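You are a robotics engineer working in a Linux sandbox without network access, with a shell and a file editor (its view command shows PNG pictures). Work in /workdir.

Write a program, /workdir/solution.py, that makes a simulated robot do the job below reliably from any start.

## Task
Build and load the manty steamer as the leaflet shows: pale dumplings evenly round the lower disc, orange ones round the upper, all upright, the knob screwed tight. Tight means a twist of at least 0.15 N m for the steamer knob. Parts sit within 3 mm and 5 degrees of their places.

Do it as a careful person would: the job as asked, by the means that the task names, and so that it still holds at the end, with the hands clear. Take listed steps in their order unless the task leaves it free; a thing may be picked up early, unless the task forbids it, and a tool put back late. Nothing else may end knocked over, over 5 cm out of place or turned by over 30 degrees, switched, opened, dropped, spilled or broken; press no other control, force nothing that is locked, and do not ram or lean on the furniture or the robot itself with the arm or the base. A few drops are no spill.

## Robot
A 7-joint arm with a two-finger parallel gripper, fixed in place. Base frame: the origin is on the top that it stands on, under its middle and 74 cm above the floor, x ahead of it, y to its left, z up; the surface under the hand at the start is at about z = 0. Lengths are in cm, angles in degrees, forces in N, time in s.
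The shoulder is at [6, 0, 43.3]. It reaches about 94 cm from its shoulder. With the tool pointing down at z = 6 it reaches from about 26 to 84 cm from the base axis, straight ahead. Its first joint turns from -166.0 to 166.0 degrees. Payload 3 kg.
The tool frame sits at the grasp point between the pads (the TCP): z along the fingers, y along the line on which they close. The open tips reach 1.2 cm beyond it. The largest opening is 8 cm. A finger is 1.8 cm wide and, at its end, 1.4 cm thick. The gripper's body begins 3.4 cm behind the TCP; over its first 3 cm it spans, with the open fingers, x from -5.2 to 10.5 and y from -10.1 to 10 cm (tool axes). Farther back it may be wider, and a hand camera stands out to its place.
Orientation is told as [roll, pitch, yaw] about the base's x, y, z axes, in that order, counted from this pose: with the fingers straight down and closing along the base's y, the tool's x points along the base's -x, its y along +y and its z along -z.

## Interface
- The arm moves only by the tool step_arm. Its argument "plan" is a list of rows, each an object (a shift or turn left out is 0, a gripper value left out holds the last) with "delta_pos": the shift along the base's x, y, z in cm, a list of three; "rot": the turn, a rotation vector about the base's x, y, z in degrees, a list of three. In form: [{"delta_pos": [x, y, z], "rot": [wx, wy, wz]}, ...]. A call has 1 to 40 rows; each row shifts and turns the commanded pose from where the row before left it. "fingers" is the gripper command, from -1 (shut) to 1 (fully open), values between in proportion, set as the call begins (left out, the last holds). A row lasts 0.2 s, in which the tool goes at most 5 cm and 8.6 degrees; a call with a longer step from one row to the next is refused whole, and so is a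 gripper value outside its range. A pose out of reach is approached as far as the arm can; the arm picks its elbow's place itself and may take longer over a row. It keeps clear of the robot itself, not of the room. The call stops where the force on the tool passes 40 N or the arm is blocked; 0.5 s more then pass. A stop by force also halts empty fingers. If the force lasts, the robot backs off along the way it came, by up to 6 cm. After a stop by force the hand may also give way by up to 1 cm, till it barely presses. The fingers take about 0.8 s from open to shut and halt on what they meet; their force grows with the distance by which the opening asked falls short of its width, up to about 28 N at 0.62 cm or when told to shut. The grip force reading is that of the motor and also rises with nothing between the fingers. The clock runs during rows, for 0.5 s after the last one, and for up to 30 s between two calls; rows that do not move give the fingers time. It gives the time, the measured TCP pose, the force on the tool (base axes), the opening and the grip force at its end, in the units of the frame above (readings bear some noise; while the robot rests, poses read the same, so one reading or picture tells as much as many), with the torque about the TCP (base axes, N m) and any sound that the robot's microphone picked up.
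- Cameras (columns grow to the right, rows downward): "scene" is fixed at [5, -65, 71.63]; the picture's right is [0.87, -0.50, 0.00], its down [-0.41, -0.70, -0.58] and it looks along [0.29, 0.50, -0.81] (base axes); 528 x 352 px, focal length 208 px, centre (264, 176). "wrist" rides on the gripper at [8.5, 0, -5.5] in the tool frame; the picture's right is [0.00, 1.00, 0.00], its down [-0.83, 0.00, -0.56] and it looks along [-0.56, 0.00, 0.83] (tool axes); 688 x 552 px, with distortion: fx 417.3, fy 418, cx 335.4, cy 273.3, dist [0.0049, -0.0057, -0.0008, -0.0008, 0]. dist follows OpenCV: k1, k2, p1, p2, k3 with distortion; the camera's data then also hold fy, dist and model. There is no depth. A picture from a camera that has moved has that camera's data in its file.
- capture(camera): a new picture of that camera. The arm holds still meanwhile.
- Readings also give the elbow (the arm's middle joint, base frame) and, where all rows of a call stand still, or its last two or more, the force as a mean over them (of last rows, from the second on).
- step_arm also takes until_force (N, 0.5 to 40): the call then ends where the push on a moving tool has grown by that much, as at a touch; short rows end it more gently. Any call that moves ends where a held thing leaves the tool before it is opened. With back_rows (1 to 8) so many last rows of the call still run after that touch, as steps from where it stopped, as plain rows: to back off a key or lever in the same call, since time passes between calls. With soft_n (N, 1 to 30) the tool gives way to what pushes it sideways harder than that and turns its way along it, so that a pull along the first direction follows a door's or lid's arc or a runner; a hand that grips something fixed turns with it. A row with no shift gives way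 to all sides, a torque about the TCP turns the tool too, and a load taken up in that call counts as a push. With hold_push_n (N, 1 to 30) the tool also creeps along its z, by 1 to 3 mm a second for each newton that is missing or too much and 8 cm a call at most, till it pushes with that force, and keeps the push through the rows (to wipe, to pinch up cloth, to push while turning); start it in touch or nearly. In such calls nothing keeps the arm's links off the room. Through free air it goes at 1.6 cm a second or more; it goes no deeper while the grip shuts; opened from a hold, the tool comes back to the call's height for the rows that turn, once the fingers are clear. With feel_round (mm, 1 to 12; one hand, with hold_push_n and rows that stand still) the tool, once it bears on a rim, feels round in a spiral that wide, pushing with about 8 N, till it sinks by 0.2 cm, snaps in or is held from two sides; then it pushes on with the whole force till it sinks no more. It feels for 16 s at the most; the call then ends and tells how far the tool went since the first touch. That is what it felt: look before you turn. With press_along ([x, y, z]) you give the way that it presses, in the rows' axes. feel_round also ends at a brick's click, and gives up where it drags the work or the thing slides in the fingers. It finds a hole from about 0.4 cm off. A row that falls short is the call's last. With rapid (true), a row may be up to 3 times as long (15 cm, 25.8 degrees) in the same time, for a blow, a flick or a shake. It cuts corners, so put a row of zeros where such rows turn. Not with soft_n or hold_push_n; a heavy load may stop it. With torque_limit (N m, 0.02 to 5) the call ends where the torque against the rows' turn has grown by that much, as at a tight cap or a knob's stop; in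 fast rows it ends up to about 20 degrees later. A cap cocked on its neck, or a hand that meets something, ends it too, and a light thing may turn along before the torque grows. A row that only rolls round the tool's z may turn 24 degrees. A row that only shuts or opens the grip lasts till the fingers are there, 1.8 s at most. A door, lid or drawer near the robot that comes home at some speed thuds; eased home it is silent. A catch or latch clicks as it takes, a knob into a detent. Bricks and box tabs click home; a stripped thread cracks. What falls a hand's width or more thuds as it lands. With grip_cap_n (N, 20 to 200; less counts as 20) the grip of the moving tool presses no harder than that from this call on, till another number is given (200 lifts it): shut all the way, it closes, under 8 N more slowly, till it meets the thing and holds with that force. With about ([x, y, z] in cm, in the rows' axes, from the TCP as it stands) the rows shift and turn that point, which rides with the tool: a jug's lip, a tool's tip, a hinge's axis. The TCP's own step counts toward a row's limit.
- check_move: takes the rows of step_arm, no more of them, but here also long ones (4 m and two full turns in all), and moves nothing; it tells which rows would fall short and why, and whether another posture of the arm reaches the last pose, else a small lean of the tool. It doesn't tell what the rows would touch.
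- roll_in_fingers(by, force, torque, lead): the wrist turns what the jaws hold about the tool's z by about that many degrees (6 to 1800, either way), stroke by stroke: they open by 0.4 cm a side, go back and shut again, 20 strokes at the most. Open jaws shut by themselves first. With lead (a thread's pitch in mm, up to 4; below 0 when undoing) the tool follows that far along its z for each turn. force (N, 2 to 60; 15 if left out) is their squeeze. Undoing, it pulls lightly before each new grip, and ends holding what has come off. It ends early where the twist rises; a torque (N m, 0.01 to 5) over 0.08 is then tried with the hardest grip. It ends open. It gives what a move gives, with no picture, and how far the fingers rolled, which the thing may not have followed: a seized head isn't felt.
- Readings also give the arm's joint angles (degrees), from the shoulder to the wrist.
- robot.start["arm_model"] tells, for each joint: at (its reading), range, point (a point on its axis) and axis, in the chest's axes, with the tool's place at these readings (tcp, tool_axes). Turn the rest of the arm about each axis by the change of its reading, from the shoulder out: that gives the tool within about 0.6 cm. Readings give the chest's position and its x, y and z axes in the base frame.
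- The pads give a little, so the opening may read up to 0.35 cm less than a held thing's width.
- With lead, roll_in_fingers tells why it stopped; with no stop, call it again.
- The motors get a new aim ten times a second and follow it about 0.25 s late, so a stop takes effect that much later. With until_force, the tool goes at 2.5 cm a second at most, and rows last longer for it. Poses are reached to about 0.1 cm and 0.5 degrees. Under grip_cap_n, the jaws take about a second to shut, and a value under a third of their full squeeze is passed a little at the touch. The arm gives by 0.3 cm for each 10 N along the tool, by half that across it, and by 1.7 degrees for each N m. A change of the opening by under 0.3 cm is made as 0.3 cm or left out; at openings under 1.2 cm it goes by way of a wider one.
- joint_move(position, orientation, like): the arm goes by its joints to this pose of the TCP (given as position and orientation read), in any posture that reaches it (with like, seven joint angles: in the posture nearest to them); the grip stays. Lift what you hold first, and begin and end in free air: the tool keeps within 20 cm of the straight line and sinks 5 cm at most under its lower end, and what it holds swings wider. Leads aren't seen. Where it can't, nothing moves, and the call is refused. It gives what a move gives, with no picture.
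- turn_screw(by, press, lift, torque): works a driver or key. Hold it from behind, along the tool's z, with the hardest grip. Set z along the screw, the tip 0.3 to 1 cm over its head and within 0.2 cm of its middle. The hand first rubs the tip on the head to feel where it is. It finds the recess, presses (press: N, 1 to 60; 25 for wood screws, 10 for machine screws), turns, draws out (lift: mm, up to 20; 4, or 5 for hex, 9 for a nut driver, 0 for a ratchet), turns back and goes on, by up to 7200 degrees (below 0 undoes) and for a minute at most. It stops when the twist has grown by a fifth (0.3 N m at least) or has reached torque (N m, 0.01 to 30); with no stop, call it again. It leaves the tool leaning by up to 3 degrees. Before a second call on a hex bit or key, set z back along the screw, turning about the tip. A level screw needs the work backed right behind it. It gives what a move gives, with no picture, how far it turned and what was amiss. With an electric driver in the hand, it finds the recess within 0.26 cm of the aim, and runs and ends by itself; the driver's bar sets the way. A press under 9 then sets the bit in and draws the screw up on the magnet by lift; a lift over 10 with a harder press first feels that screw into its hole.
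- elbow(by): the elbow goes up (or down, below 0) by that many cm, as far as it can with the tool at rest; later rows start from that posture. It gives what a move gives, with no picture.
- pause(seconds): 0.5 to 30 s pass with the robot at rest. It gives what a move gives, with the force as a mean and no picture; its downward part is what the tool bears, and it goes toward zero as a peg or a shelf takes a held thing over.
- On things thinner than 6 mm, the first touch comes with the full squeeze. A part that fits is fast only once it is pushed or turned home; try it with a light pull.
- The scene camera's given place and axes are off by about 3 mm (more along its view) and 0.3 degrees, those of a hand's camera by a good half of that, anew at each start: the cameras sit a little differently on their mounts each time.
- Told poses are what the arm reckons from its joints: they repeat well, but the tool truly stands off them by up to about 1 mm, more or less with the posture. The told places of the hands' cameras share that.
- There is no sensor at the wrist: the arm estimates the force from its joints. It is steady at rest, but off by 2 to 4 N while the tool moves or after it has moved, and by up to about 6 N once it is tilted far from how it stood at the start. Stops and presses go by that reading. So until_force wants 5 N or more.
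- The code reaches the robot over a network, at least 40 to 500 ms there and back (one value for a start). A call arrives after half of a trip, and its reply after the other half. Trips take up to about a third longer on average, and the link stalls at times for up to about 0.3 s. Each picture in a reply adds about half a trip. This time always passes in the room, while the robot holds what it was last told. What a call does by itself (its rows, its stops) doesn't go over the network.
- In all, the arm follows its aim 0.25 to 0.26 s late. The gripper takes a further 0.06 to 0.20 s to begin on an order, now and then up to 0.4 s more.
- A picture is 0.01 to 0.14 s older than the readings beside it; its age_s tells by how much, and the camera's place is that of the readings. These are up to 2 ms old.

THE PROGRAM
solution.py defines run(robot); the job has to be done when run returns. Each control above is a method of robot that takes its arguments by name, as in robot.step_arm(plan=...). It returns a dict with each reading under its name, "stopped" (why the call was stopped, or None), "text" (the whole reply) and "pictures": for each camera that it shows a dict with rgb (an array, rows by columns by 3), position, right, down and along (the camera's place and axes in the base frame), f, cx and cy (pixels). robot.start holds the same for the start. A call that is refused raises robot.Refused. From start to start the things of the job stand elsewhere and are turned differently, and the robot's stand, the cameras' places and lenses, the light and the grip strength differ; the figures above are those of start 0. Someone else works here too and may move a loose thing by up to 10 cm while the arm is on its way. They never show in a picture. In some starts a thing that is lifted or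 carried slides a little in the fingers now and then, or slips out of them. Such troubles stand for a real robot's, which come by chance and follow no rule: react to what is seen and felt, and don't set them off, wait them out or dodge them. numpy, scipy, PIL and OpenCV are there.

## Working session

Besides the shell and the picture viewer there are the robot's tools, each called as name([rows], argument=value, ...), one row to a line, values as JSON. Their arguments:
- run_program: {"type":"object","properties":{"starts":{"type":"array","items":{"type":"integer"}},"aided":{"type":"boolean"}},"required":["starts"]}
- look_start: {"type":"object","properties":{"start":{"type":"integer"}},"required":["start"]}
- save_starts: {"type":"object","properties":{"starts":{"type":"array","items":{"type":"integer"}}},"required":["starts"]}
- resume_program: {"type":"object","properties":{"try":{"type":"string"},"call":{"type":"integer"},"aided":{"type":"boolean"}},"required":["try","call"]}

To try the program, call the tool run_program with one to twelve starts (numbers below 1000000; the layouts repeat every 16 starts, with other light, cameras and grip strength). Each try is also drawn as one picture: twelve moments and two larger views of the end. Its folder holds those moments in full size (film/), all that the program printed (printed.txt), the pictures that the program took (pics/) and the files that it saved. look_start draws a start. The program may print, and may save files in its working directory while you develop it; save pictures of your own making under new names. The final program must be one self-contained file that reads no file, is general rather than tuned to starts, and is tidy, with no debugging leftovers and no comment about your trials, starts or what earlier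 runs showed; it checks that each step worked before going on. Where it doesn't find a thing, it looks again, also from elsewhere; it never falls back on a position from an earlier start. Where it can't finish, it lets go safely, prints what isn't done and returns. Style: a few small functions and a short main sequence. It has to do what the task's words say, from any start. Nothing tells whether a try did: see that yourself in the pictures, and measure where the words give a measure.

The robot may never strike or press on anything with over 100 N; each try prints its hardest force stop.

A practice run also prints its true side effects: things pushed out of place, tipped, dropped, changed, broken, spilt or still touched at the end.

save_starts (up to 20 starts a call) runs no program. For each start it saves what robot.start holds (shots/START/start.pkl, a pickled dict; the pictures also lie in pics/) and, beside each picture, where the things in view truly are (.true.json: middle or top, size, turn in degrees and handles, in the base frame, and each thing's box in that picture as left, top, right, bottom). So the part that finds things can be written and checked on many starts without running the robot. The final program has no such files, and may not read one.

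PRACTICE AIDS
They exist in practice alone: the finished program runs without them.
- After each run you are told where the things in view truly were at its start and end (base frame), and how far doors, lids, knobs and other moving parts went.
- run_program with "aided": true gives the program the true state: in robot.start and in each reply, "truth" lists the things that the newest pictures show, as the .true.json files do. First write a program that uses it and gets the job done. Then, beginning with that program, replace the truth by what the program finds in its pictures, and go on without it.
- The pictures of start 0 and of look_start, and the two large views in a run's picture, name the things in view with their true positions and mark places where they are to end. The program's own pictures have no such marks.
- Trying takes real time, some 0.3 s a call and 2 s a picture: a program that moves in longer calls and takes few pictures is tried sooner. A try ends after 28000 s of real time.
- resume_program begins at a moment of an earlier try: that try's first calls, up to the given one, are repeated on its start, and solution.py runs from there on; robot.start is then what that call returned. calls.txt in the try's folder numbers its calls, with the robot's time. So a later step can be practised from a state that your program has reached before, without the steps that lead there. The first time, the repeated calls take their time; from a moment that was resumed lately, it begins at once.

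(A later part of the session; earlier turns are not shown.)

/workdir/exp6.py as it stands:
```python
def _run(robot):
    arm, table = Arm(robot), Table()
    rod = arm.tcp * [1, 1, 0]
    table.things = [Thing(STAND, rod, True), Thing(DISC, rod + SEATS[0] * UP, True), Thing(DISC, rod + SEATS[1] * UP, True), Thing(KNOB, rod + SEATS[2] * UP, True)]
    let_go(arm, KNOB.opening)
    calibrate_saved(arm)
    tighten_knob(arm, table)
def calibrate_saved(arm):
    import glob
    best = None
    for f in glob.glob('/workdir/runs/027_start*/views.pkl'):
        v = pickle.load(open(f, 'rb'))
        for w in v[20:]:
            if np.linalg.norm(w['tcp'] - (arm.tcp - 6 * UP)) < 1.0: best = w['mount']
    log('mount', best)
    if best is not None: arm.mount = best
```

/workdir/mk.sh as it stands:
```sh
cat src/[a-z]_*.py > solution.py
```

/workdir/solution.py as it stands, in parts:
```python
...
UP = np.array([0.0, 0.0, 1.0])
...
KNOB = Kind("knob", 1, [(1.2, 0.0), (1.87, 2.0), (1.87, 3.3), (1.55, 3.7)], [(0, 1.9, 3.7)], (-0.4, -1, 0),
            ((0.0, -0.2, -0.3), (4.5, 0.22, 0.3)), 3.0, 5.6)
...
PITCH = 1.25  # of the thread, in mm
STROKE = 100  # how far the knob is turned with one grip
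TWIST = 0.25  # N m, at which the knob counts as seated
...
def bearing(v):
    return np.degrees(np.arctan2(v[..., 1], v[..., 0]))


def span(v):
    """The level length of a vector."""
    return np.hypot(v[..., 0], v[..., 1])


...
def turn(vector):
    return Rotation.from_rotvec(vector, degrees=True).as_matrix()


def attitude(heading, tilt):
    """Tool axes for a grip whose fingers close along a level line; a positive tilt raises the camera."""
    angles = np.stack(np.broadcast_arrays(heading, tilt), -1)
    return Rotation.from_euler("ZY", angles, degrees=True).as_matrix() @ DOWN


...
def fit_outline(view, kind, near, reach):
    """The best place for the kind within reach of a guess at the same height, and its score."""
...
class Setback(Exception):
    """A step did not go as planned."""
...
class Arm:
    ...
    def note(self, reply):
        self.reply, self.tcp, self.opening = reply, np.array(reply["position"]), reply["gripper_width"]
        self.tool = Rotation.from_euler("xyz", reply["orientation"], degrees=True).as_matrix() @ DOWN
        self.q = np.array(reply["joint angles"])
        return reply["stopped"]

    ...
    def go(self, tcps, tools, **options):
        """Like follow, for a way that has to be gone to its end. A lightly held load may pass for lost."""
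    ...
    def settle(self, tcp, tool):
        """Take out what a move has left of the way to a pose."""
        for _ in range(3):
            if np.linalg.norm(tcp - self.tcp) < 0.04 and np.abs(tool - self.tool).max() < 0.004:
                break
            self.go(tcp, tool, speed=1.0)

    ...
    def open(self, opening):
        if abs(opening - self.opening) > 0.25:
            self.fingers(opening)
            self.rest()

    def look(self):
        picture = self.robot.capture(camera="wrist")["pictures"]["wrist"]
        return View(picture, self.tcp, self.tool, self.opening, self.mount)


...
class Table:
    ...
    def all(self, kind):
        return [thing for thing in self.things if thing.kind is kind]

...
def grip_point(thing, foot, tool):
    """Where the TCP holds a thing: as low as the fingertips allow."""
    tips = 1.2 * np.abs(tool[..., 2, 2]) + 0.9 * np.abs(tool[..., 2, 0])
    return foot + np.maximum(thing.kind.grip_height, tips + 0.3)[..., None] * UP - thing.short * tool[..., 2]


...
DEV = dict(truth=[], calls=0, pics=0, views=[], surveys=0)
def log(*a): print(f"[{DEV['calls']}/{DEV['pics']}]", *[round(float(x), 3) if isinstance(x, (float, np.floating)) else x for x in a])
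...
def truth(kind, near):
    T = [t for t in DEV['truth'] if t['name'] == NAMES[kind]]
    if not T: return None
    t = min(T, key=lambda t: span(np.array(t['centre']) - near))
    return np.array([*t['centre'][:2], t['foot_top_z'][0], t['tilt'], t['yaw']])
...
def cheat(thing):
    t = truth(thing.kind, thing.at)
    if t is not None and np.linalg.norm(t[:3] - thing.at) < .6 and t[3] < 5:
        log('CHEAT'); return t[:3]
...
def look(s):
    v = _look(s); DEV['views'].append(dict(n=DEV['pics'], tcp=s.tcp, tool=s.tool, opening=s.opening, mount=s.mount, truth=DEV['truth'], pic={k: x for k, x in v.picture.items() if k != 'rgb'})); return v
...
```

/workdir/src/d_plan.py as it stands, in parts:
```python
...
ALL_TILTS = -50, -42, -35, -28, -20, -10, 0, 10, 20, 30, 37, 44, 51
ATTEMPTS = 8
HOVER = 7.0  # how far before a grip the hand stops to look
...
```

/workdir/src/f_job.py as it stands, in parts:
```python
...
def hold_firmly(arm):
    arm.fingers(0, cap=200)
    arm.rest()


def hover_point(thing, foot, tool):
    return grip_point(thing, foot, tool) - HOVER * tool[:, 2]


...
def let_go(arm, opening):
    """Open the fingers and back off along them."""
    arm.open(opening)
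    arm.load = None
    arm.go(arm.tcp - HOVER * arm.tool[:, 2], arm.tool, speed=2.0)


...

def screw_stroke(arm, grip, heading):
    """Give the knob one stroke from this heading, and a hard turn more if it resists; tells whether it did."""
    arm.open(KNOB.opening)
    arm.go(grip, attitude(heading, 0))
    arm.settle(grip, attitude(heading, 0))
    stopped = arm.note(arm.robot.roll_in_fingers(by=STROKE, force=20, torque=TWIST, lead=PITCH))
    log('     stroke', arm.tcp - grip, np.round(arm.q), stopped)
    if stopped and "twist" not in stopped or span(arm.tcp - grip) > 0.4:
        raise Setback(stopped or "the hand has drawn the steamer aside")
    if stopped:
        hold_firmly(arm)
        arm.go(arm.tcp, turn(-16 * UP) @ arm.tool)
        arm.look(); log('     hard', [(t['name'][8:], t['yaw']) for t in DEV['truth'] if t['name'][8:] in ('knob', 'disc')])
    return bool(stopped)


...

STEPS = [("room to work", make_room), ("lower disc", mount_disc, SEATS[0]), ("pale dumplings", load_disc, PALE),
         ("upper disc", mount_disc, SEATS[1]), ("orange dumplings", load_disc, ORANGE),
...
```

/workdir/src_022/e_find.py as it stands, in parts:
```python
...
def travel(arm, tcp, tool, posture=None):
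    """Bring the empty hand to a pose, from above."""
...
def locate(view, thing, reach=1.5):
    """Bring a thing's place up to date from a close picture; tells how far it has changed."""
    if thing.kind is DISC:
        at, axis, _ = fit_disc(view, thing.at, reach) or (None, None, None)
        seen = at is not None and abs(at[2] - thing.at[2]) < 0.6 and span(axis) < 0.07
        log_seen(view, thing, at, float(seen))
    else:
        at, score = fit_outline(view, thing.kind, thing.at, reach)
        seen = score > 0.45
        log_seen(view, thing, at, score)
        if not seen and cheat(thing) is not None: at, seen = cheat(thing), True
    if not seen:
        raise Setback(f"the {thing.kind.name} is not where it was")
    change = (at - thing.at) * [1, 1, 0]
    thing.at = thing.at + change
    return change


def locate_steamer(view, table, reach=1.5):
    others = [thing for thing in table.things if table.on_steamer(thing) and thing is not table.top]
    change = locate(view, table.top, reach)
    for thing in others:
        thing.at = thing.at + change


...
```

resume_program(try="027_start2", call=707, aided=true)

```text
start 2: the program ran to its end; ended at 1411 s after 130 calls; force stops 0; side effects: none; picture: runs/034_start2/film.png
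truly, at the start (base frame, cm): steamer stand middle [52.9, 26.9, 7.4], turned 31.0 degrees; steamer disc middle [24.0, 28.4, 2.8], turned 19.0 degrees; meat dumpling middle [18.1, -0.1, 3.1], turned -2.0 degrees; meat dumpling middle [26.7, -0.6, 3.1], turned 48.0 degrees; meat dumpling middle [35.4, -0.7, 3.1], turned 98.0 degrees; meat dumpling middle [22.7, 6.8, 3.1], turned 148.0 degrees; meat dumpling middle [31.4, 6.4, 3.1], turned -162.0 degrees; steamer disc middle [77.0, 37.2, 2.8], turned 2.0 degrees; pumpkin dumpling middle [73.8, 3.0, 2.8], turned 21.0 degrees; pumpkin dumpling middle [81.9, 5.9, 2.8], turned 71.0 degrees; pumpkin dumpling middle [89.9, 9.2, 2.8], turned 121.0 degrees; pumpkin dumpling middle [75.3, 11.2, 2.8], turned 171.0 degrees; pumpkin dumpling middle [83.5, 14.2, 2.8], turned -139.0 degrees; steamer knob middle [48.5, 7.3, 1.9], turned -30.0 degrees; meat dumpling board middle [26.9, 3.0, 0.6], turned -2.0 degrees; pumpkin dumpling board middle [80.6, 9.2, 0.6], turned 21.0 degrees
truly, at the end (base frame, cm): steamer disc middle [52.9, 26.9, 5.0], turned -19.0 degrees; steamer disc middle [52.9, 27.0, 10.6], turned 40.0 degrees; pumpkin dumpling middle [58.2, 30.1, 9.7], turned 6.0 degrees; pumpkin dumpling middle [51.6, 33.0, 9.7], turned 109.0 degrees; pumpkin dumpling middle [46.7, 27.6, 9.7], turned 114.0 degrees; pumpkin dumpling middle [57.5, 22.9, 9.7], turned 141.0 degrees; pumpkin dumpling middle [50.5, 21.5, 9.7], turned -94.0 degrees; steamer knob middle [52.8, 26.9, 15.2], turned -36.0 degrees; steamer leaflet middle [52.0, 59.2, 13.3], turned 0.0 degrees; pumpkin dumpling board middle [80.6, 9.2, 0.6], turned 21.0 degrees; meat dumpling board middle [26.9, 3.0, 0.6], turned -2.0 degrees
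```

```bash
cd /workdir; for r in 033_start10 034_start2; do grep -v "^$" runs/$r/printed.txt | grep -v "None \['fingers rolled: 100.0', 'strokes: 1" | cut -c1-180; echo; done
```

```text
[3/0] mount [-0.   -0.12 -0.25 -0.15 -0.12 -0.2 ]
[7/1]   seen disc 1.0 [35.9  11.83  7.8 ] err [0.   0.03 5.6 ] [   0. -119.]
[13/1]       > roll_in_fingers None ['fingers rolled: 100.0', 'strokes: 2']
[13/1]      stroke [ 0.07 -0.04 -0.01] [ 26.   4.  -4. 169.  -0.   8.  31.] None
[18/1]       > roll_in_fingers None ['fingers rolled: 100.0', 'strokes: 2']
[18/1]      stroke [ 0.06 -0.05 -0.1 ] [ 25.   4.  -3. 169.   2.   7.  29.] None
[23/1]       > roll_in_fingers None ['fingers rolled: 100.0', 'strokes: 2']
[23/1]      stroke [ 0.06 -0.05 -0.1 ] [ 24.   4.  -2. 169.   1.   7.  29.] None
[28/1]       > roll_in_fingers None ['fingers rolled: 100.0', 'strokes: 2']
[28/1]      stroke [ 0.02 -0.04 -0.07] [ 22.   4.  -1. 169.   0.   7.  30.] None
[33/1]       > roll_in_fingers None ['fingers rolled: 100.0', 'strokes: 2']
[33/1]      stroke [ 0.08 -0.05 -0.02] [ 21.   4.   0. 169.  -2.   7.  31.] None
[38/1]       > roll_in_fingers None ['fingers rolled: 100.0', 'strokes: 2']
[38/1]      stroke [ 0.03 -0.02 -0.1 ] [ 20.   4.   2. 169.   0.   8.  30.] None
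[43/1]       > roll_in_fingers None ['fingers rolled: 100.0', 'strokes: 2']
[43/1]      stroke [ 0.03 -0.02  0.  ] [ 19.   4.   2. 169.  -2.   7.  31.] None
[48/1]       > roll_in_fingers None ['fingers rolled: 100.0', 'strokes: 2']
[48/1]      stroke [ 0.06 -0.04  0.01] [ 18.   4.   3. 169.  -2.   7.  32.] None
[53/1]       > roll_in_fingers None ['fingers rolled: 100.0', 'strokes: 2']
[53/1]      stroke [ 0.07 -0.06 -0.09] [ 18.   4.   3. 169.  -1.   7.  31.] None
[57/1]       > roll_in_fingers None ['fingers rolled: 100.0', 'strokes: 2']
[57/1]      stroke [ 0.04 -0.05  0.01] [ 17.   4.   4. 169.  -2.   7.  32.] None
[62/1]       > roll_in_fingers None ['fingers rolled: 100.0', 'strokes: 2']
[62/1]      stroke [ 0.04 -0.03 -0.02] [ 17.   4.   4. 169.  -2.   7.  32.] None
[64/1]       > roll_in_fingers None ['fingers rolled: 100.0', 'strokes: 2']
[64/1]      stroke [ 0.02 -0.03 -0.05] [ 16.   4.   5. 169.  -1.   8.  31.] None
[69/1]       > roll_in_fingers None ['fingers rolled: 100.0', 'strokes: 2']
[69/1]      stroke [ 0.06 -0.05 -0.01] [ 16.   4.   5. 169.  -2.   7.  32.] None
[72/1]       > roll_in_fingers None ['fingers rolled: 100.0', 'strokes: 2']
[72/1]      stroke [ 0.01 -0.03  0.07] [ 15.   3.   6. 169.  -3.   8.  32.] None
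[77/1]       > roll_in_fingers None ['fingers rolled: 100.0', 'strokes: 2']
[77/1]      stroke [-0.06  0.   -0.14] [ 16.   4.   5. 169.   0.   7.  30.] None
[82/1]       > roll_in_fingers None ['fingers rolled: 100.0', 'strokes: 2']
[82/1]      stroke [-0.02 -0.05  0.05] [ 15.   3.   6. 169.  -3.   8.  33.] None
[86/1]       > roll_in_fingers None ['fingers rolled: 100.0', 'strokes: 2']
[86/1]      stroke [-0.18 -0.04  0.15] [ 15.   3.   6. 169.  -4.   7.  34.] None
[91/1]       > roll_in_fingers None ['fingers rolled: 100.0', 'strokes: 2']
[91/1]      stroke [-0.24  0.1  -0.02] [ 14.   4.   6. 169.  -5.   7.  35.] None
[96/1]       > roll_in_fingers None ['fingers rolled: 100.0', 'strokes: 2']
[96/1]      stroke [-0.43  0.07  0.08] [ 12.   3.   9. 170.  -5.   7.  34.] None
[96/1] EXC Traceback (most recent call last):
  File "solution.py", line 1165, in run
    try: _run(Spy(robot))
         ~~~~^^^^^^^^^^^^
  File "solution.py", line 1175, in _run
    tighten_knob(arm, table)
    ~~~~~~~~~~~~^^^^^^^^^^^^
  File "solution.py", line 1078, in tighten_knob
    resisted = resisted + 1 if screw_stroke(arm, grip, heading) else 0
                               ~~~~~~~~~~~~^^^^^^^^^^^^^^^^^^^^
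  File "solution.py", line 1060, in screw_stroke
    raise Setback(stopped or "the hand has drawn the steamer aside")
<run_path>.Setback: the hand has drawn the steamer aside

[3/0] mount [ 0.35  0.04 -0.32 -0.02 -0.23 -0.04]
[7/1]   seen disc 1.0 [52.89 27.02  7.82] err [-0.01  0.12  5.62] [  0. -20.]
[13/1]       > roll_in_fingers None ['fingers rolled: 100.0', 'strokes: 2']
[13/1]      stroke [ 0.12 -0.05 -0.08] [ 34.  26.  -4. 128.   4.  26.  27.] None
[18/1]       > roll_in_fingers None ['fingers rolled: 100.0', 'strokes: 2']
[18/1]      stroke [ 0.1  -0.07 -0.07] [ 31.  26.  -1. 128.   1.  26.  29.] None
[23/1]       > roll_in_fingers None ['fingers rolled: 100.0', 'strokes: 2']
[23/1]      stroke [ 0.01 -0.1  -0.1 ] [ 30.  26.  -0. 128.   0.  26.  30.] None
[28/1]       > roll_in_fingers None ['fingers rolled: 100.0', 'strokes: 2']
[28/1]      stroke [ 0.11 -0.1   0.02] [ 30.  26.   0. 128.  -1.  26.  30.] None
[33/1]       > roll_in_fingers None ['fingers rolled: 100.0', 'strokes: 2']
[33/1]      stroke [ 0.06 -0.09 -0.09] [ 29.  26.   1. 128.  -1.  26.  31.] None
[37/1]       > roll_in_fingers None ['fingers rolled: 100.0', 'strokes: 2']
[37/1]      stroke [-0.04 -0.08 -0.05] [ 28.  26.   2. 128.  -1.  26.  31.] None
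[42/1]       > roll_in_fingers None ['fingers rolled: 100.0', 'strokes: 2']
[42/1]      stroke [ 0.01 -0.09 -0.03] [ 28.  26.   2. 128.  -2.  26.  31.] None
[44/1]       > roll_in_fingers None ['fingers rolled: 100.0', 'strokes: 2']
[44/1]      stroke [-0.   -0.09 -0.04] [ 28.  26.   2. 128.  -2.  26.  31.] None
[49/1]       > roll_in_fingers None ['fingers rolled: 100.0', 'strokes: 2']
[49/1]      stroke [ 0.09 -0.09 -0.03] [ 27.  26.   2. 128.  -2.  26.  31.] None
[54/1]       > roll_in_fingers None ['fingers rolled: 100.0', 'strokes: 2']
[54/1]      stroke [ 0.09 -0.09  0.06] [ 27.  26.   3. 128.  -2.  26.  32.] None
[56/1]       > roll_in_fingers None ['fingers rolled: 100.0', 'strokes: 2']
[56/1]      stroke [ 0.08 -0.09 -0.02] [ 27.  26.   3. 128.  -3.  26.  32.] None
[61/1]       > roll_in_fingers None ['fingers rolled: 100.0', 'strokes: 2']
[61/1]      stroke [ 0.06 -0.1  -0.05] [ 26.  26.   3. 128.  -2.  26.  31.] None
[66/1]       > roll_in_fingers None ['fingers rolled: 100.0', 'strokes: 2']
[66/1]      stroke [ 0.13 -0.09  0.05] [ 26.  26.   3. 128.  -3.  26.  32.] None
[71/1]       > roll_in_fingers None ['fingers rolled: 100.0', 'strokes: 2']
[71/1]      stroke [ 0.09 -0.09 -0.03] [ 26.  26.   3. 128.  -3.  26.  32.] None
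[76/1]       > roll_in_fingers None ['fingers rolled: 100.0', 'strokes: 2']
[76/1]      stroke [ 0.07 -0.07 -0.04] [ 26.  26.   3. 128.  -4.  26.  32.] None
[81/1]       > roll_in_fingers None ['fingers rolled: 100.0', 'strokes: 2']
[81/1]      stroke [ 0.01 -0.1  -0.05] [ 26.  26.   4. 128.  -3.  26.  32.] None
[86/1]       > roll_in_fingers None ['fingers rolled: 100.0', 'strokes: 2']
[86/1]      stroke [ 0.03 -0.08 -0.1 ] [ 26.  26.   3. 128.  -3.  26.  33.] None
[91/1]       > roll_in_fingers None ['fingers rolled: 100.0', 'strokes: 2']
[91/1]      stroke [ 0.04 -0.07 -0.01] [ 26.  26.   3. 128.  -4.  27.  33.] None
[96/1]       > roll_in_fingers None ['fingers rolled: 100.0', 'strokes: 2']
[96/1]      stroke [-0.01 -0.09 -0.09] [ 26.  26.   4. 129.  -4.  25.  32.] None
[101/1]       > roll_in_fingers None ['fingers rolled: 100.0', 'strokes: 2']
[101/1]      stroke [ 0.06 -0.09 -0.03] [ 26.  26.   4. 129.  -4.  25.  33.] None
[106/1]       > roll_in_fingers None ['fingers rolled: 100.0', 'strokes: 2']
[106/1]      stroke [-0.  -0.1  0. ] [ 26.  26.   4. 128.  -4.  26.  32.] None
[111/1]       > roll_in_fingers the twist at the wrist rose to the torque asked for ['fingers rolled: 63.0', 'strokes: 3']
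[111/1]      stroke [-0.06 -0.09 -0.01] [ 21.  26.   8. 128.  -8.  26.  13.] the twist at the wrist rose to the torque asked for
[115/2]      hard [('disc', -20.0), ('disc', 40.0), ('knob', -37.0)]
[122/2]       > roll_in_fingers the twist at the wrist rose to the torque asked for ['fingers rolled: 1.0', 'strokes: 2']
[122/2]      stroke [-0.04 -0.04  0.01] [  6.  28.  22. 128. -23.  28. -53.] the twist at the wrist rose to the torque asked for
[126/3]      hard [('disc', -19.0), ('disc', 40.0), ('knob', -36.0)]
[130/4]   seen disc 1.0 [52.84 27.    7.81] err [-0.06  0.    0.01] [ 0. 40.]
[130/4] KNOB 2 [-0.03 -0.06  0.  ] 0.772 [ 52.8  26.9  13.4   0.  -36. ]
```

```bash
cd /workdir; python - <<'E'
p='src/f_job.py'; s=open(p).read()
a=s.index('def screw_stroke('); b=s.index('STEPS = [')
s=s[:a]+'''def screw_stroke(arm, grip, tool):
    """Give the knob one stroke from this pose, and a hard turn more if it resists; tells whether it did."""
    arm.open(KNOB.opening)
    arm.go(grip, tool)
    arm.settle(grip, tool)
    stopped = arm.note(arm.robot.roll_in_fingers(by=STROKE, force=20, torque=TWIST, lead=PITCH))
    log('     stroke', arm.tcp - grip, np.round(arm.q), stopped)
    if stopped and "twist" not in stopped or span(arm.tcp - grip) > 0.5:
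        raise Setback(stopped or "the hand has drawn the steamer aside")
    if stopped:
        hold_firmly(arm)
        arm.go(arm.tcp, turn(-18 * UP) @ arm.tool)
        arm.look(); log('     hard', [(t['name'][8:], t['yaw']) for t in DEV['truth'] if t['name'][8:] in ('knob', 'disc')])
    return bool(stopped)


def screw_round(arm, table):
    """Sight the knob anew and give it some strokes; tells whether it has resisted two of them in a row."""
    knob = table.all(KNOB)[0]
    tool = attitude(bearing(knob.at - arm.model.shoulder), 0)
    arm.open(KNOB.opening)
    travel(arm, hover_point(knob, knob.at, tool), tool)
    view = arm.look()
    locate_steamer(view, table)
    at, score = fit_outline(view, KNOB, knob.at + 0.3 * UP, 1.0)
    log('KNOB', at - knob.at, score, truth(KNOB, knob.at))
    if score < 0.4 or span(at - knob.at) > 0.5:
        knob.fixed = False
        raise Setback("the knob isn't on the rod")
    grip, resisted = grip_point(knob, knob.at, tool) + 0.2 * UP, 0
    arm.go(grip, tool, speed=1.0, until_force=8)
    for _ in range(8):
        resisted = resisted + 1 if screw_stroke(arm, grip, turn(0.6 * STROKE * UP) @ tool) else 0
        if resisted == 2:
            break
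    let_go(arm, KNOB.opening)
    return resisted == 2


def tighten_knob(arm, table):
    if not any(screw_round(arm, table) for _ in range(5)):
        raise Setback("the knob doesn't get tight")


'''+s[b:]
open(p,'w').write(s)
p='src/e_find.py'; s=open(p).read()
s=s.replace('''        seen = score > 0.45
''','''        seen = score > (0.3 if span(at - thing.at) < 0.3 else 0.45)
''').replace('''        if not seen and cheat(thing) is not None: at, seen = cheat(thing), True
''','')
open(p,'w').write(s)
E
cat src/[a-z]_*.py exp6.py > solution.py
```

```text
(no output)
```

resume_program(try="027_start10", call=781, aided=true)

```text
start 10: the program ran to its end; ended at 1777 s after 140 calls; force stops 0; side effects: none; picture: runs/035_start10/film.png
truly, at the start (base frame, cm): steamer stand middle [36.2, 11.6, 7.4], turned -117.0 degrees; steamer disc middle [41.5, 39.9, 2.8], turned -82.0 degrees; meat dumpling middle [14.2, 50.2, 3.1], turned -88.0 degrees; meat dumpling middle [14.3, 41.6, 3.1], turned -38.0 degrees; meat dumpling middle [15.0, 33.0, 3.1], turned 12.0 degrees; meat dumpling middle [21.4, 46.2, 3.1], turned 62.0 degrees; meat dumpling middle [21.7, 37.5, 3.1], turned 112.0 degrees; steamer disc middle [46.5, -13.7, 2.8], turned -86.0 degrees; pumpkin dumpling middle [21.0, -8.7, 2.8], turned -102.0 degrees; pumpkin dumpling middle [19.0, -17.1, 2.8], turned -52.0 degrees; pumpkin dumpling middle [17.5, -25.6, 2.8], turned -2.0 degrees; pumpkin dumpling middle [27.1, -14.4, 2.8], turned 48.0 degrees; pumpkin dumpling middle [25.2, -22.9, 2.8], turned 98.0 degrees; steamer knob middle [17.7, 9.5, 1.9], turned -119.0 degrees; steamer leaflet middle [69.2, 13.0, 13.3], turned -90.0 degrees
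truly, at the end (base frame, cm): steamer disc middle [35.9, 11.8, 5.0], turned -139.0 degrees; steamer disc middle [35.8, 11.8, 10.6], turned -76.0 degrees; pumpkin dumpling middle [42.1, 11.9, 9.7], turned -46.0 degrees; pumpkin dumpling middle [37.7, 17.7, 9.7], turned 55.0 degrees; pumpkin dumpling middle [30.7, 15.4, 9.7], turned -1.0 degrees; pumpkin dumpling middle [37.8, 6.0, 9.7], turned 20.0 degrees; pumpkin dumpling middle [30.9, 8.1, 9.7], turned -12.0 degrees; steamer knob middle [35.8, 11.8, 15.2], turned -39.0 degrees; steamer leaflet middle [69.2, 13.0, 13.3], turned -90.0 degrees; pumpkin dumpling board middle [22.6, -17.8, 0.6], turned -102.0 degrees; meat dumpling board middle [17.9, 41.8, 0.6], turned -88.0 degrees
```

```bash
cd /workdir; for r in 035_start10; do grep -v "^$" runs/$r/printed.txt | grep -v "None \['fingers rolled: 100.0', 'strokes: " | cut -c1-180; echo; done
```

```text
[3/0] mount [-0.   -0.12 -0.25 -0.15 -0.12 -0.2 ]
[7/1]   seen disc 1.0 [36.   11.81  7.8 ] err [0.   0.01 5.6 ] [   0. -119.]
[7/1] KNOB [0.25 0.08 0.3 ] 0.661 [36.  11.8 14.2  0.  18. ]
[13/1]      stroke [ 0.02 -0.06 -0.05] [ 25.   4.  -4. 169.   0.   7.  40.] None
[18/1]      stroke [ 0.07 -0.07 -0.06] [ 24.   4.  -3. 169.  -1.   7.  41.] None
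[23/1]      stroke [ 0.09 -0.08  0.01] [ 22.   4.  -0. 169.  -1.   8.  41.] None
[28/1]      stroke [ 0.09 -0.1  -0.07] [ 22.   4.  -0. 169.  -0.   8.  41.] None
[33/1]      stroke [ 0.11 -0.11 -0.06] [ 22.   4.  -1. 169.  -1.   7.  41.] None
[38/1]      stroke [ 0.07 -0.09 -0.08] [ 20.   4.   1. 169.   0.   8.  40.] None
[43/1]      stroke [ 0.02 -0.04  0.07] [ 18.   4.   3. 169.  -1.   8.  41.] None
[48/1]      stroke [ 0.04 -0.09 -0.02] [ 19.   4.   2. 169.  -2.   8.  42.] None
[53/2]   seen disc 1.0 [35.98 11.78  7.81] err [-0.02 -0.02  5.61] [   0. -119.]
[53/2] KNOB [ 0.09 -0.01  0.3 ] 0.692 [ 36.   11.8  13.9   0.  -62. ]
[59/2]      stroke [ 0.06 -0.04 -0.05] [ 25.   4.  -3. 169.   2.   7.  38.] None
[64/2]      stroke [ 0.02 -0.02 -0.05] [ 23.   4.  -1. 169.   4.   7.  37.] None
[69/2]      stroke [ 0.04 -0.03 -0.05] [ 24.   4.  -3. 169.  -1.   7.  41.] None
[74/2]      stroke [-0.   -0.02 -0.04] [ 22.   4.  -0. 169.   1.   8.  39.] None
[79/2]      stroke [ 0.04 -0.03  0.03] [ 19.   4.   2. 168.  -2.   8.  41.] None
[84/2]      stroke [-0.03 -0.03  0.08] [ 18.   3.   3. 169.   1.   8.  39.] None
[87/2]      stroke [-0.05  0.   -0.01] [ 19.   4.   2. 169.  -2.   7.  41.] None
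[92/2]      stroke [ 0.04 -0.02  0.03] [ 18.   4.   3. 169.  -1.   8.  41.] None
[97/3]   seen disc 1.0 [35.98 11.79  7.79] err [-0.02 -0.01  5.59] [   0. -119.]
[97/3] KNOB [-0.12 -0.09  0.3 ] 0.649 [  36.    11.8   13.6    0.  -142. ]
[103/3]      stroke [ 0.03 -0.02  0.07] [ 25.   4.  -4. 169.  -1.   8.  41.] None
[105/3]      stroke [-0.04 -0.05  0.12] [ 23.   3.  -1. 169.   0.   7.  40.] None
[107/3]      stroke [ 0.05 -0.07  0.02] [ 22.   4.  -1. 169.  -1.   7.  41.] None
[112/3]      stroke [-0.07 -0.01  0.08] [ 20.   3.   2. 169.   0.   8.  40.] None
[117/3]      stroke [ 0.02 -0.03 -0.01] [ 19.   4.   2. 169.   1.   7.  39.] None
[122/3]       > roll_in_fingers the twist at the wrist rose to the torque asked for ['fingers rolled: 63.0', 'strokes: 3']
[122/3]      stroke [-0.03 -0.01 -0.08] [ 15.   4.   6. 169.  -3.   7.  21.] the twist at the wrist rose to the torque asked for
[126/4]      hard [('disc', -127.0), ('disc', -64.0), ('knob', -24.0)]
[133/4]       > roll_in_fingers the twist at the wrist rose to the torque asked for ['fingers rolled: 2.0', 'strokes: 2']
[133/4]      stroke [-0.08  0.03  0.02] [  4.   4.  15. 169.  -8.   8. -47.] the twist at the wrist rose to the torque asked for
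[137/5]      hard [('disc', -139.0), ('disc', -76.0), ('knob', -39.0)]
```

```bash
cd /workdir; sed -i 's/^ATTEMPTS = 8/ATTEMPTS = 14/' src/d_plan.py; sh mk.sh; cat > sm.py <<'E'
import sys,glob,re
for d in sorted(glob.glob(f'runs/{sys.argv[1]}_start*'), key=lambda d:int(d.split('start')[1])):
    L=[l for l in open(d+'/printed.txt').read().split('\n') if l.strip()]
    print('==',d[5:],L[-1][:60], re.findall(r'^\[(\d+/\d+)\]',"\n".join(L),re.M)[-1])
    for k in ('pale','orange'):
        r=[l for l in L if 'RING '+k in l]
        if r: print('   ',k,len(r),r[-1].split('dumpling')[1])
    for l in L:
        if re.search('SETBACK|EXC|no route|NOT IN|felt|Error',l): print('   ',l[:130])
        m=re.search(r'held \[.*\] [\d.]+ \[(.*)\]',l)
        if m:
            v=[float(x) for x in m.group(1).split()]
            if max(map(abs,v[:3]))>.3 or v[3]>4: print('   ',l[:130])
        m=re.search(r'seen .* ([\d.]+) \[',l)
        if m and float(m.group(1))<.5: print('   ',l[:130])
    print('    hard',[re.findall(r'-?\d+(?=\.0)',l)[1:] for l in L if ' hard ' in l])
E
```

```text
(no output)
```

run_program(starts=[0,1,3,4,5,6,8,9], aided=true)

```text
start 0: the program ran to its end; ended at 1595 s after 912 calls; force stops 0; side effects: none; picture: runs/036_start0/film.png
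truly, at the start (base frame, cm): steamer stand middle [52.9, -18.7, 7.4], turned -27.0 degrees; steamer disc middle [38.3, 6.9, 2.8], turned -72.0 degrees; meat dumpling middle [17.0, -15.6, 3.1], turned -44.0 degrees; meat dumpling middle [23.1, -21.7, 3.1], turned 6.0 degrees; meat dumpling middle [29.6, -27.4, 3.1], turned 56.0 degrees; meat dumpling middle [25.0, -13.4, 3.1], turned 106.0 degrees; meat dumpling middle [31.2, -19.5, 3.1], turned 156.0 degrees; steamer disc middle [79.9, -31.0, 2.8], turned -45.0 degrees; pumpkin dumpling middle [56.1, -44.0, 2.8], turned -34.0 degrees; pumpkin dumpling middle [63.1, -49.0, 2.8], turned 16.0 degrees; pumpkin dumpling middle [70.5, -53.6, 2.8], turned 66.0 degrees; pumpkin dumpling middle [63.7, -40.5, 2.8], turned 116.0 degrees; pumpkin dumpling middle [70.8, -45.5, 2.8], turned 166.0 degrees; steamer knob middle [41.6, -31.3, 1.9], turned -28.0 degrees; steamer leaflet middle [81.9, -0.2, 13.3], turned -47.0 degrees
truly, at the end (base frame, cm): steamer disc middle [52.8, -18.5, 5.0], turned -121.0 degrees; meat dumpling middle [51.9, -24.6, 4.4], turned 50.0 degrees; meat dumpling middle [46.6, -19.6, 4.4], turned 32.0 degrees; steamer disc middle [52.8, -18.5, 10.6], turned -11.0 degrees; pumpkin dumpling middle [58.4, -21.2, 9.7], turned -44.0 degrees; pumpkin dumpling middle [57.1, -14.0, 9.7], turned 88.0 degrees; pumpkin dumpling middle [49.9, -13.0, 9.7], turned 41.0 degrees; pumpkin dumpling middle [51.9, -24.6, 9.7], turned 90.0 degrees; pumpkin dumpling middle [46.8, -19.6, 9.7], turned -138.0 degrees; steamer knob middle [52.8, -18.5, 15.2], turned -36.0 degrees; steamer leaflet middle [81.9, -0.2, 13.3], turned -47.0 degrees; meat dumpling board middle [25.6, -19.1, 0.6], turned -44.0 degrees; pumpkin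 dumpling board middle [65.2, -46.0, 0.6], turned -34.0 degrees

start 1: the program ran to its end; ended at 3160 s after 1889 calls; force stops 0; side effects: none; picture: runs/036_start1/film.png
truly, at the start (base frame, cm): steamer stand middle [55.0, -16.1, 7.4], turned -41.0 degrees; steamer disc middle [39.9, 3.8, 2.8], turned -38.0 degrees; meat dumpling middle [17.4, -14.9, 3.1], turned -38.0 degrees; meat dumpling middle [24.1, -20.3, 3.1], turned 12.0 degrees; meat dumpling middle [31.2, -25.4, 3.1], turned 62.0 degrees; meat dumpling middle [25.2, -11.9, 3.1], turned 112.0 degrees; meat dumpling middle [32.0, -17.4, 3.1], turned 162.0 degrees; steamer disc middle [80.9, -32.0, 2.8], turned -44.0 degrees; pumpkin dumpling middle [57.4, -41.3, 2.8], turned -72.0 degrees; pumpkin dumpling middle [59.9, -49.6, 2.8], turned -22.0 degrees; pumpkin dumpling middle [62.9, -57.7, 2.8], turned 28.0 degrees; pumpkin dumpling middle [65.5, -43.2, 2.8], turned 78.0 degrees; pumpkin dumpling middle [68.1, -51.5, 2.8], turned 128.0 degrees; steamer knob middle [48.7, -31.7, 1.9], turned -42.0 degrees; meat dumpling board middle [26.3, -17.5, 0.6], turned -38.0 degrees; pumpkin dumpling board middle [63.3, -48.5, 0.6], turned -72.0 degrees
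truly, at the end (base frame, cm): steamer disc middle [55.1, -16.1, 5.0], turned -68.0 degrees; meat dumpling middle [55.0, -22.2, 4.4], turned 59.0 degrees; meat dumpling middle [49.2, -18.1, 4.4], turned 42.0 degrees; steamer disc middle [55.1, -16.1, 10.6], turned 1.0 degrees; pumpkin dumpling middle [61.1, -18.1, 9.7], turned -50.0 degrees; pumpkin dumpling middle [55.0, -22.2, 9.7], turned 75.0 degrees; pumpkin dumpling middle [51.4, -11.1, 9.7], turned 65.0 degrees; pumpkin dumpling middle [58.7, -11.1, 9.7], turned 123.0 degrees; pumpkin dumpling middle [49.1, -18.0, 9.7], turned -142.0 degrees; steamer knob middle [55.2, -15.5, 16.0], turned -20.0 degrees

start 3: the program ran to its end; ended at 1396 s after 765 calls; force stops 0; side effects: none; picture: runs/036_start3/film.png
truly, at the start (base frame, cm): steamer stand middle [53.9, 24.1, 7.4], turned -28.0 degrees; steamer disc middle [22.9, 33.1, 2.8], turned -2.0 degrees; meat dumpling middle [18.6, 9.1, 3.1], turned -9.0 degrees; meat dumpling middle [27.0, 7.6, 3.1], turned 41.0 degrees; meat dumpling middle [35.7, 6.6, 3.1], turned 91.0 degrees; meat dumpling middle [23.9, 15.5, 3.1], turned 141.0 degrees; meat dumpling middle [32.5, 14.1, 3.1], turned -169.0 degrees; steamer disc middle [81.9, 35.5, 2.8], turned 14.0 degrees; pumpkin dumpling middle [71.1, 9.3, 2.8], turned -16.0 degrees; pumpkin dumpling middle [79.3, 6.8, 2.8], turned 34.0 degrees; pumpkin dumpling middle [87.7, 4.7, 2.8], turned 84.0 degrees; pumpkin dumpling middle [77.1, 15.0, 2.8], turned 134.0 degrees; pumpkin dumpling middle [85.5, 12.5, 2.8], turned -176.0 degrees; steamer knob middle [58.1, 8.3, 1.9], turned -9.0 degrees; meat dumpling board middle [27.6, 11.2, 0.6], turned -9.0 degrees; pumpkin dumpling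 board middle [80.3, 10.3, 0.6], turned -16.0 degrees
truly, at the end (base frame, cm): steamer disc middle [54.0, 24.1, 5.0], turned -57.0 degrees; steamer disc middle [54.0, 24.1, 10.6], turned -42.0 degrees; pumpkin dumpling middle [60.0, 25.9, 9.7], turned -13.0 degrees; pumpkin dumpling middle [54.2, 30.3, 9.7], turned 89.0 degrees; pumpkin dumpling middle [48.3, 26.3, 9.7], turned 43.0 degrees; pumpkin dumpling middle [57.3, 19.0, 9.7], turned 131.0 degrees; pumpkin dumpling middle [50.1, 19.2, 9.7], turned -89.0 degrees; steamer knob middle [53.9, 24.1, 15.2], turned -41.0 degrees; steamer leaflet middle [44.7, 56.9, 13.3], turned 6.0 degrees; meat dumpling board middle [27.6, 11.2, 0.6], turned -9.0 degrees; pumpkin dumpling board middle [80.3, 10.3, 0.6], turned -16.0 degrees

start 4: the program ran to its end; ended at 1684 s after 799 calls; force stops 0; side effects: none; picture: runs/036_start4/film.png
truly, at the start (base frame, cm): steamer stand middle [48.1, 21.7, 7.4], turned -2.0 degrees; steamer disc middle [26.6, 35.2, 2.8], turned 7.0 degrees; meat dumpling middle [23.0, -0.2, 3.1], turned -5.0 degrees; meat dumpling middle [31.5, -1.1, 3.1], turned 45.0 degrees; meat dumpling middle [40.2, -1.5, 3.1], turned 95.0 degrees; meat dumpling middle [27.8, 6.6, 3.1], turned 145.0 degrees; meat dumpling middle [36.5, 5.7, 3.1], turned -165.0 degrees; steamer disc middle [78.9, 36.9, 2.8], turned -4.0 degrees; pumpkin dumpling middle [68.8, 9.6, 2.8], turned -16.0 degrees; pumpkin dumpling middle [77.0, 7.0, 2.8], turned 34.0 degrees; pumpkin dumpling middle [85.4, 4.8, 2.8], turned 84.0 degrees; pumpkin dumpling middle [74.9, 15.2, 2.8], turned 134.0 degrees; pumpkin dumpling middle [83.3, 12.7, 2.8], turned -176.0 degrees; steamer knob middle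 [54.0, 6.1, 1.9], turned -30.0 degrees; meat dumpling board middle [31.8, 2.5, 0.6], turned -5.0 degrees; pumpkin dumpling board middle [78.0, 10.4, 0.6], turned -16.0 degrees
truly, at the end (base frame, cm): steamer disc middle [48.0, 21.7, 5.0], turned -41.0 degrees; steamer disc middle [48.0, 21.7, 10.6], turned 36.0 degrees; pumpkin dumpling middle [54.0, 23.3, 9.7], turned -14.0 degrees; pumpkin dumpling middle [48.2, 27.8, 9.7], turned 112.0 degrees; pumpkin dumpling middle [42.1, 23.9, 9.7], turned 102.0 degrees; pumpkin dumpling middle [51.3, 16.5, 9.7], turned 122.0 degrees; pumpkin dumpling middle [44.2, 16.9, 9.7], turned 156.0 degrees; steamer knob middle [48.0, 21.7, 15.2], turned -55.0 degrees; meat dumpling board middle [31.8, 2.5, 0.6], turned -5.0 degrees; steamer leaflet middle [52.8, 59.1, 13.3], turned 0.0 degrees; pumpkin dumpling board middle [78.0, 10.4, 0.6], turned -16.0 degrees

start 5: the program ran to its end; ended at 1788 s after 1077 calls; force stops 1, the hardest at 42 N; side effects: none; picture: runs/036_start5/film.png
truly, at the start (base frame, cm): steamer stand middle [55.7, -17.4, 7.4], turned -31.0 degrees; steamer disc middle [41.1, 9.3, 2.8], turned -55.0 degrees; meat dumpling middle [19.3, -6.8, 3.1], turned -45.0 degrees; meat dumpling middle [25.3, -13.0, 3.1], turned 5.0 degrees; meat dumpling middle [31.7, -18.9, 3.1], turned 55.0 degrees; meat dumpling middle [27.4, -4.8, 3.1], turned 105.0 degrees; meat dumpling middle [33.5, -10.9, 3.1], turned 155.0 degrees; steamer disc middle [80.7, -29.1, 2.8], turned -52.0 degrees; pumpkin dumpling middle [56.9, -44.3, 2.8], turned -56.0 degrees; pumpkin dumpling middle [61.6, -51.5, 2.8], turned -6.0 degrees; pumpkin dumpling middle [66.7, -58.5, 2.8], turned 44.0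 degrees; pumpkin dumpling middle [65.2, -43.8, 2.8], turned 94.0 degrees; pumpkin dumpling middle [70.0, -51.1, 2.8], turned 144.0 degrees; steamer knob middle [41.8, -29.1, 1.9], turned -73.0 degrees; meat dumpling board middle [27.8, -10.4, 0.6], turned -45.0 degrees
truly, at the end (base frame, cm): steamer disc middle [56.0, -16.9, 5.0], turned -117.0 degrees; meat dumpling middle [54.1, -22.9, 4.4], turned 28.0 degrees; meat dumpling middle [50.0, -16.8, 4.4], turned 25.0 degrees; steamer disc middle [56.1, -17.0, 10.6], turned -32.0 degrees; pumpkin dumpling middle [61.1, -20.7, 9.7], turned -65.0 degrees; pumpkin dumpling middle [61.1, -13.3, 9.7], turned 67.0 degrees; pumpkin dumpling middle [54.1, -11.0, 9.7], turned 19.0 degrees; pumpkin dumpling middle [54.2, -22.9, 9.7], turned 78.0 degrees; pumpkin dumpling middle [49.9, -16.9, 9.7], turned -159.0 degrees; steamer knob middle [56.0, -17.0, 15.2], turned -162.0 degrees; steamer leaflet middle [78.6, 5.1, 13.3], turned -45.0 degrees; meat dumpling board middle [27.8, -10.4, 0.6], turned -45.0 degrees

start 6: the program ran to its end; ended at 1513 s after 849 calls; force stops 0; side effects: none; picture: runs/036_start6/film.png
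truly, at the start (base frame, cm): steamer stand middle [56.6, -18.9, 7.4], turned -59.0 degrees; steamer disc middle [38.9, 0.0, 2.8], turned -74.0 degrees; meat dumpling middle [20.2, -18.1, 3.1], turned -49.0 degrees; meat dumpling middle [25.6, -24.8, 3.1], turned 1.0 degrees; meat dumpling middle [31.5, -31.2, 3.1], turned 51.0 degrees; meat dumpling middle [28.4, -16.8, 3.1], turned 101.0 degrees; meat dumpling middle [34.0, -23.4, 3.1], turned 151.0 degrees; steamer disc middle [81.2, -32.5, 2.8], turned -49.0 degrees; pumpkin dumpling middle [57.2, -42.8, 2.8], turned -59.0 degrees; pumpkin dumpling middle [61.5, -50.2, 2.8], turned -9.0 degrees; pumpkin dumpling middle [66.3, -57.5, 2.8], turned 41.0 degrees; pumpkin dumpling middle [65.5, -42.8, 2.8], turned 91.0 degrees; pumpkin dumpling middle [69.9, -50.2, 2.8], turned 141.0 degrees; steamer knob middle [47.9, -36.2, 1.9], turned -64.0 degrees; steamer leaflet middle [76.7, 2.8, 13.3], turned -45.0 degrees; meat dumpling board middle [28.4, -22.4, 0.6], turned -49.0 degrees
truly, at the end (base frame, cm): steamer disc middle [56.6, -18.7, 5.0], turned -113.0 degrees; meat dumpling middle [55.4, -24.8, 4.4], turned -5.0 degrees; meat dumpling middle [50.7, -19.3, 4.4], turned -19.0 degrees; steamer disc middle [56.6, -18.7, 10.6], turned -14.0 degrees; pumpkin dumpling middle [62.0, -21.8, 9.7], turned -53.0 degrees; pumpkin dumpling middle [55.3, -24.7, 9.7], turned 50.0 degrees; pumpkin dumpling middle [50.6, -19.3, 9.7], turned 91.0 degrees; pumpkin dumpling middle [61.3, -14.5, 9.7], turned 59.0 degrees; pumpkin dumpling middle [54.0, -13.0, 9.7], turned 155.0 degrees; steamer knob middle [56.6, -18.7, 15.2], turned -87.0 degrees; steamer leaflet middle [76.7, 2.8, 13.3], turned -45.0 degrees; meat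 dumpling board middle [28.4, -22.4, 0.6], turned -49.0 degrees; pumpkin dumpling board middle [64.6, -48.4, 0.6], turned -59.0 degrees

start 8: the program ran to its end; ended at 1673 s after 1058 calls; force stops 0; side effects: none; picture: runs/036_start8/film.png
truly, at the start (base frame, cm): steamer stand middle [52.6, -17.3, 7.4], turned -34.0 degrees; steamer disc middle [38.9, 4.6, 2.8], turned -65.0 degrees; meat dumpling middle [17.9, -16.3, 3.1], turned -46.0 degrees; meat dumpling middle [23.7, -22.6, 3.1], turned 4.0 degrees; meat dumpling middle [29.9, -28.7, 3.1], turned 54.0 degrees; meat dumpling middle [26.0, -14.5, 3.1], turned 104.0 degrees; meat dumpling middle [31.9, -20.8, 3.1], turned 154.0 degrees; steamer disc middle [81.6, -35.7, 2.8], turned -78.0 degrees; pumpkin dumpling middle [53.2, -44.7, 2.8], turned -53.0 degrees; pumpkin dumpling middle [58.2, -51.8, 2.8], turned -3.0 degrees; pumpkin dumpling middle [63.6, -58.6, 2.8], turned 47.0 degrees; pumpkin dumpling middle [61.5, -44.0, 2.8], turned 97.0 degrees; pumpkin dumpling middle [66.6, -51.0, 2.8], turned 147.0 degrees; steamer knob middle [39.3, -33.5, 1.9], turned -75.0 degrees; meat dumpling board middle [26.3, -20.1, 0.6], turned -46.0 degrees; pumpkin dumpling board middle [61.1, -49.6, 0.6], turned -53.0 degrees
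truly, at the end (base frame, cm): steamer disc middle [52.6, -17.2, 5.0], turned -117.0 degrees; meat dumpling middle [50.7, -23.1, 4.4], turned 36.0 degrees; meat dumpling middle [46.4, -17.2, 4.4], turned 26.0 degrees; steamer disc middle [52.6, -17.2, 10.6], turned -32.0 degrees; pumpkin dumpling middle [57.7, -20.8, 9.7], turned -61.0 degrees; pumpkin dumpling middle [57.5, -13.4, 9.7], turned 72.0 degrees; pumpkin dumpling middle [50.5, -11.3, 9.7], turned 26.0 degrees; pumpkin dumpling middle [50.7, -23.1, 9.7], turned 74.0 degrees; pumpkin dumpling middle [46.6, -17.2, 9.7], turned -163.0 degrees; steamer knob middle [52.6, -17.2, 15.2], turned -103.0 degrees; steamer leaflet middle [78.2, 4.5, 13.3], turned -47.0 degrees; meat dumpling board middle [26.3, -20.1, 0.6], turned -46.0 degrees

start 9: the program ran to its end; ended at 1567 s after 979 calls; force stops 0; side effects: none; picture: runs/036_start9/film.png
truly, at the start (base frame, cm): steamer stand middle [52.7, 25.6, 7.4], turned 15.0 degrees; steamer disc middle [26.8, 36.7, 2.8], turned 4.0 degrees; meat dumpling middle [18.5, 11.0, 3.1], turned 4.0 degrees; meat dumpling middle [27.1, 11.5, 3.1], turned 54.0 degrees; meat dumpling middle [35.7, 12.4, 3.1], turned 104.0 degrees; meat dumpling middle [22.2, 18.4, 3.1], turned 154.0 degrees; meat dumpling middle [30.9, 19.0, 3.1], turned -156.0 degrees; steamer disc middle [81.2, 36.9, 2.8], turned 7.0 degrees; pumpkin dumpling middle [70.3, 10.0, 2.8], turned -28.0 degrees; pumpkin dumpling middle [77.9, 5.8, 2.8], turned 22.0 degrees; pumpkin dumpling middle [85.7, 2.1, 2.8], turned 72.0 degrees; pumpkin dumpling middle [77.4, 14.3, 2.8], turned 122.0 degrees; pumpkin dumpling middle [85.1, 10.2, 2.8], turned 172.0 degrees; steamer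 knob middle [60.6, 6.8, 1.9], turned -29.0 degrees; pumpkin dumpling board middle [79.5, 9.0, 0.6], turned -28.0 degrees; meat dumpling board middle [26.8, 15.1, 0.6], turned 4.0 degrees
truly, at the end (base frame, cm): steamer disc middle [52.9, 25.5, 5.0], turned -31.0 degrees; steamer disc middle [52.9, 25.5, 10.6], turned 52.0 degrees; pumpkin dumpling middle [58.4, 28.4, 9.7], turned -6.0 degrees; pumpkin dumpling middle [51.9, 31.7, 9.7], turned 88.0 degrees; pumpkin dumpling middle [46.7, 26.4, 9.7], turned 97.0 degrees; pumpkin dumpling middle [57.3, 21.2, 9.7], turned 129.0 degrees; pumpkin dumpling middle [50.2, 20.1, 9.7], turned -143.0 degrees; steamer knob middle [52.8, 25.5, 15.2], turned -35.0 degrees; steamer leaflet middle [52.0, 59.2, 13.3], turned 0.0 degrees; meat dumpling board middle [26.8, 15.1, 0.6], turned 4.0 degrees; pumpkin dumpling board middle [79.5, 9.0, 0.6], turned -28.0 degrees
```

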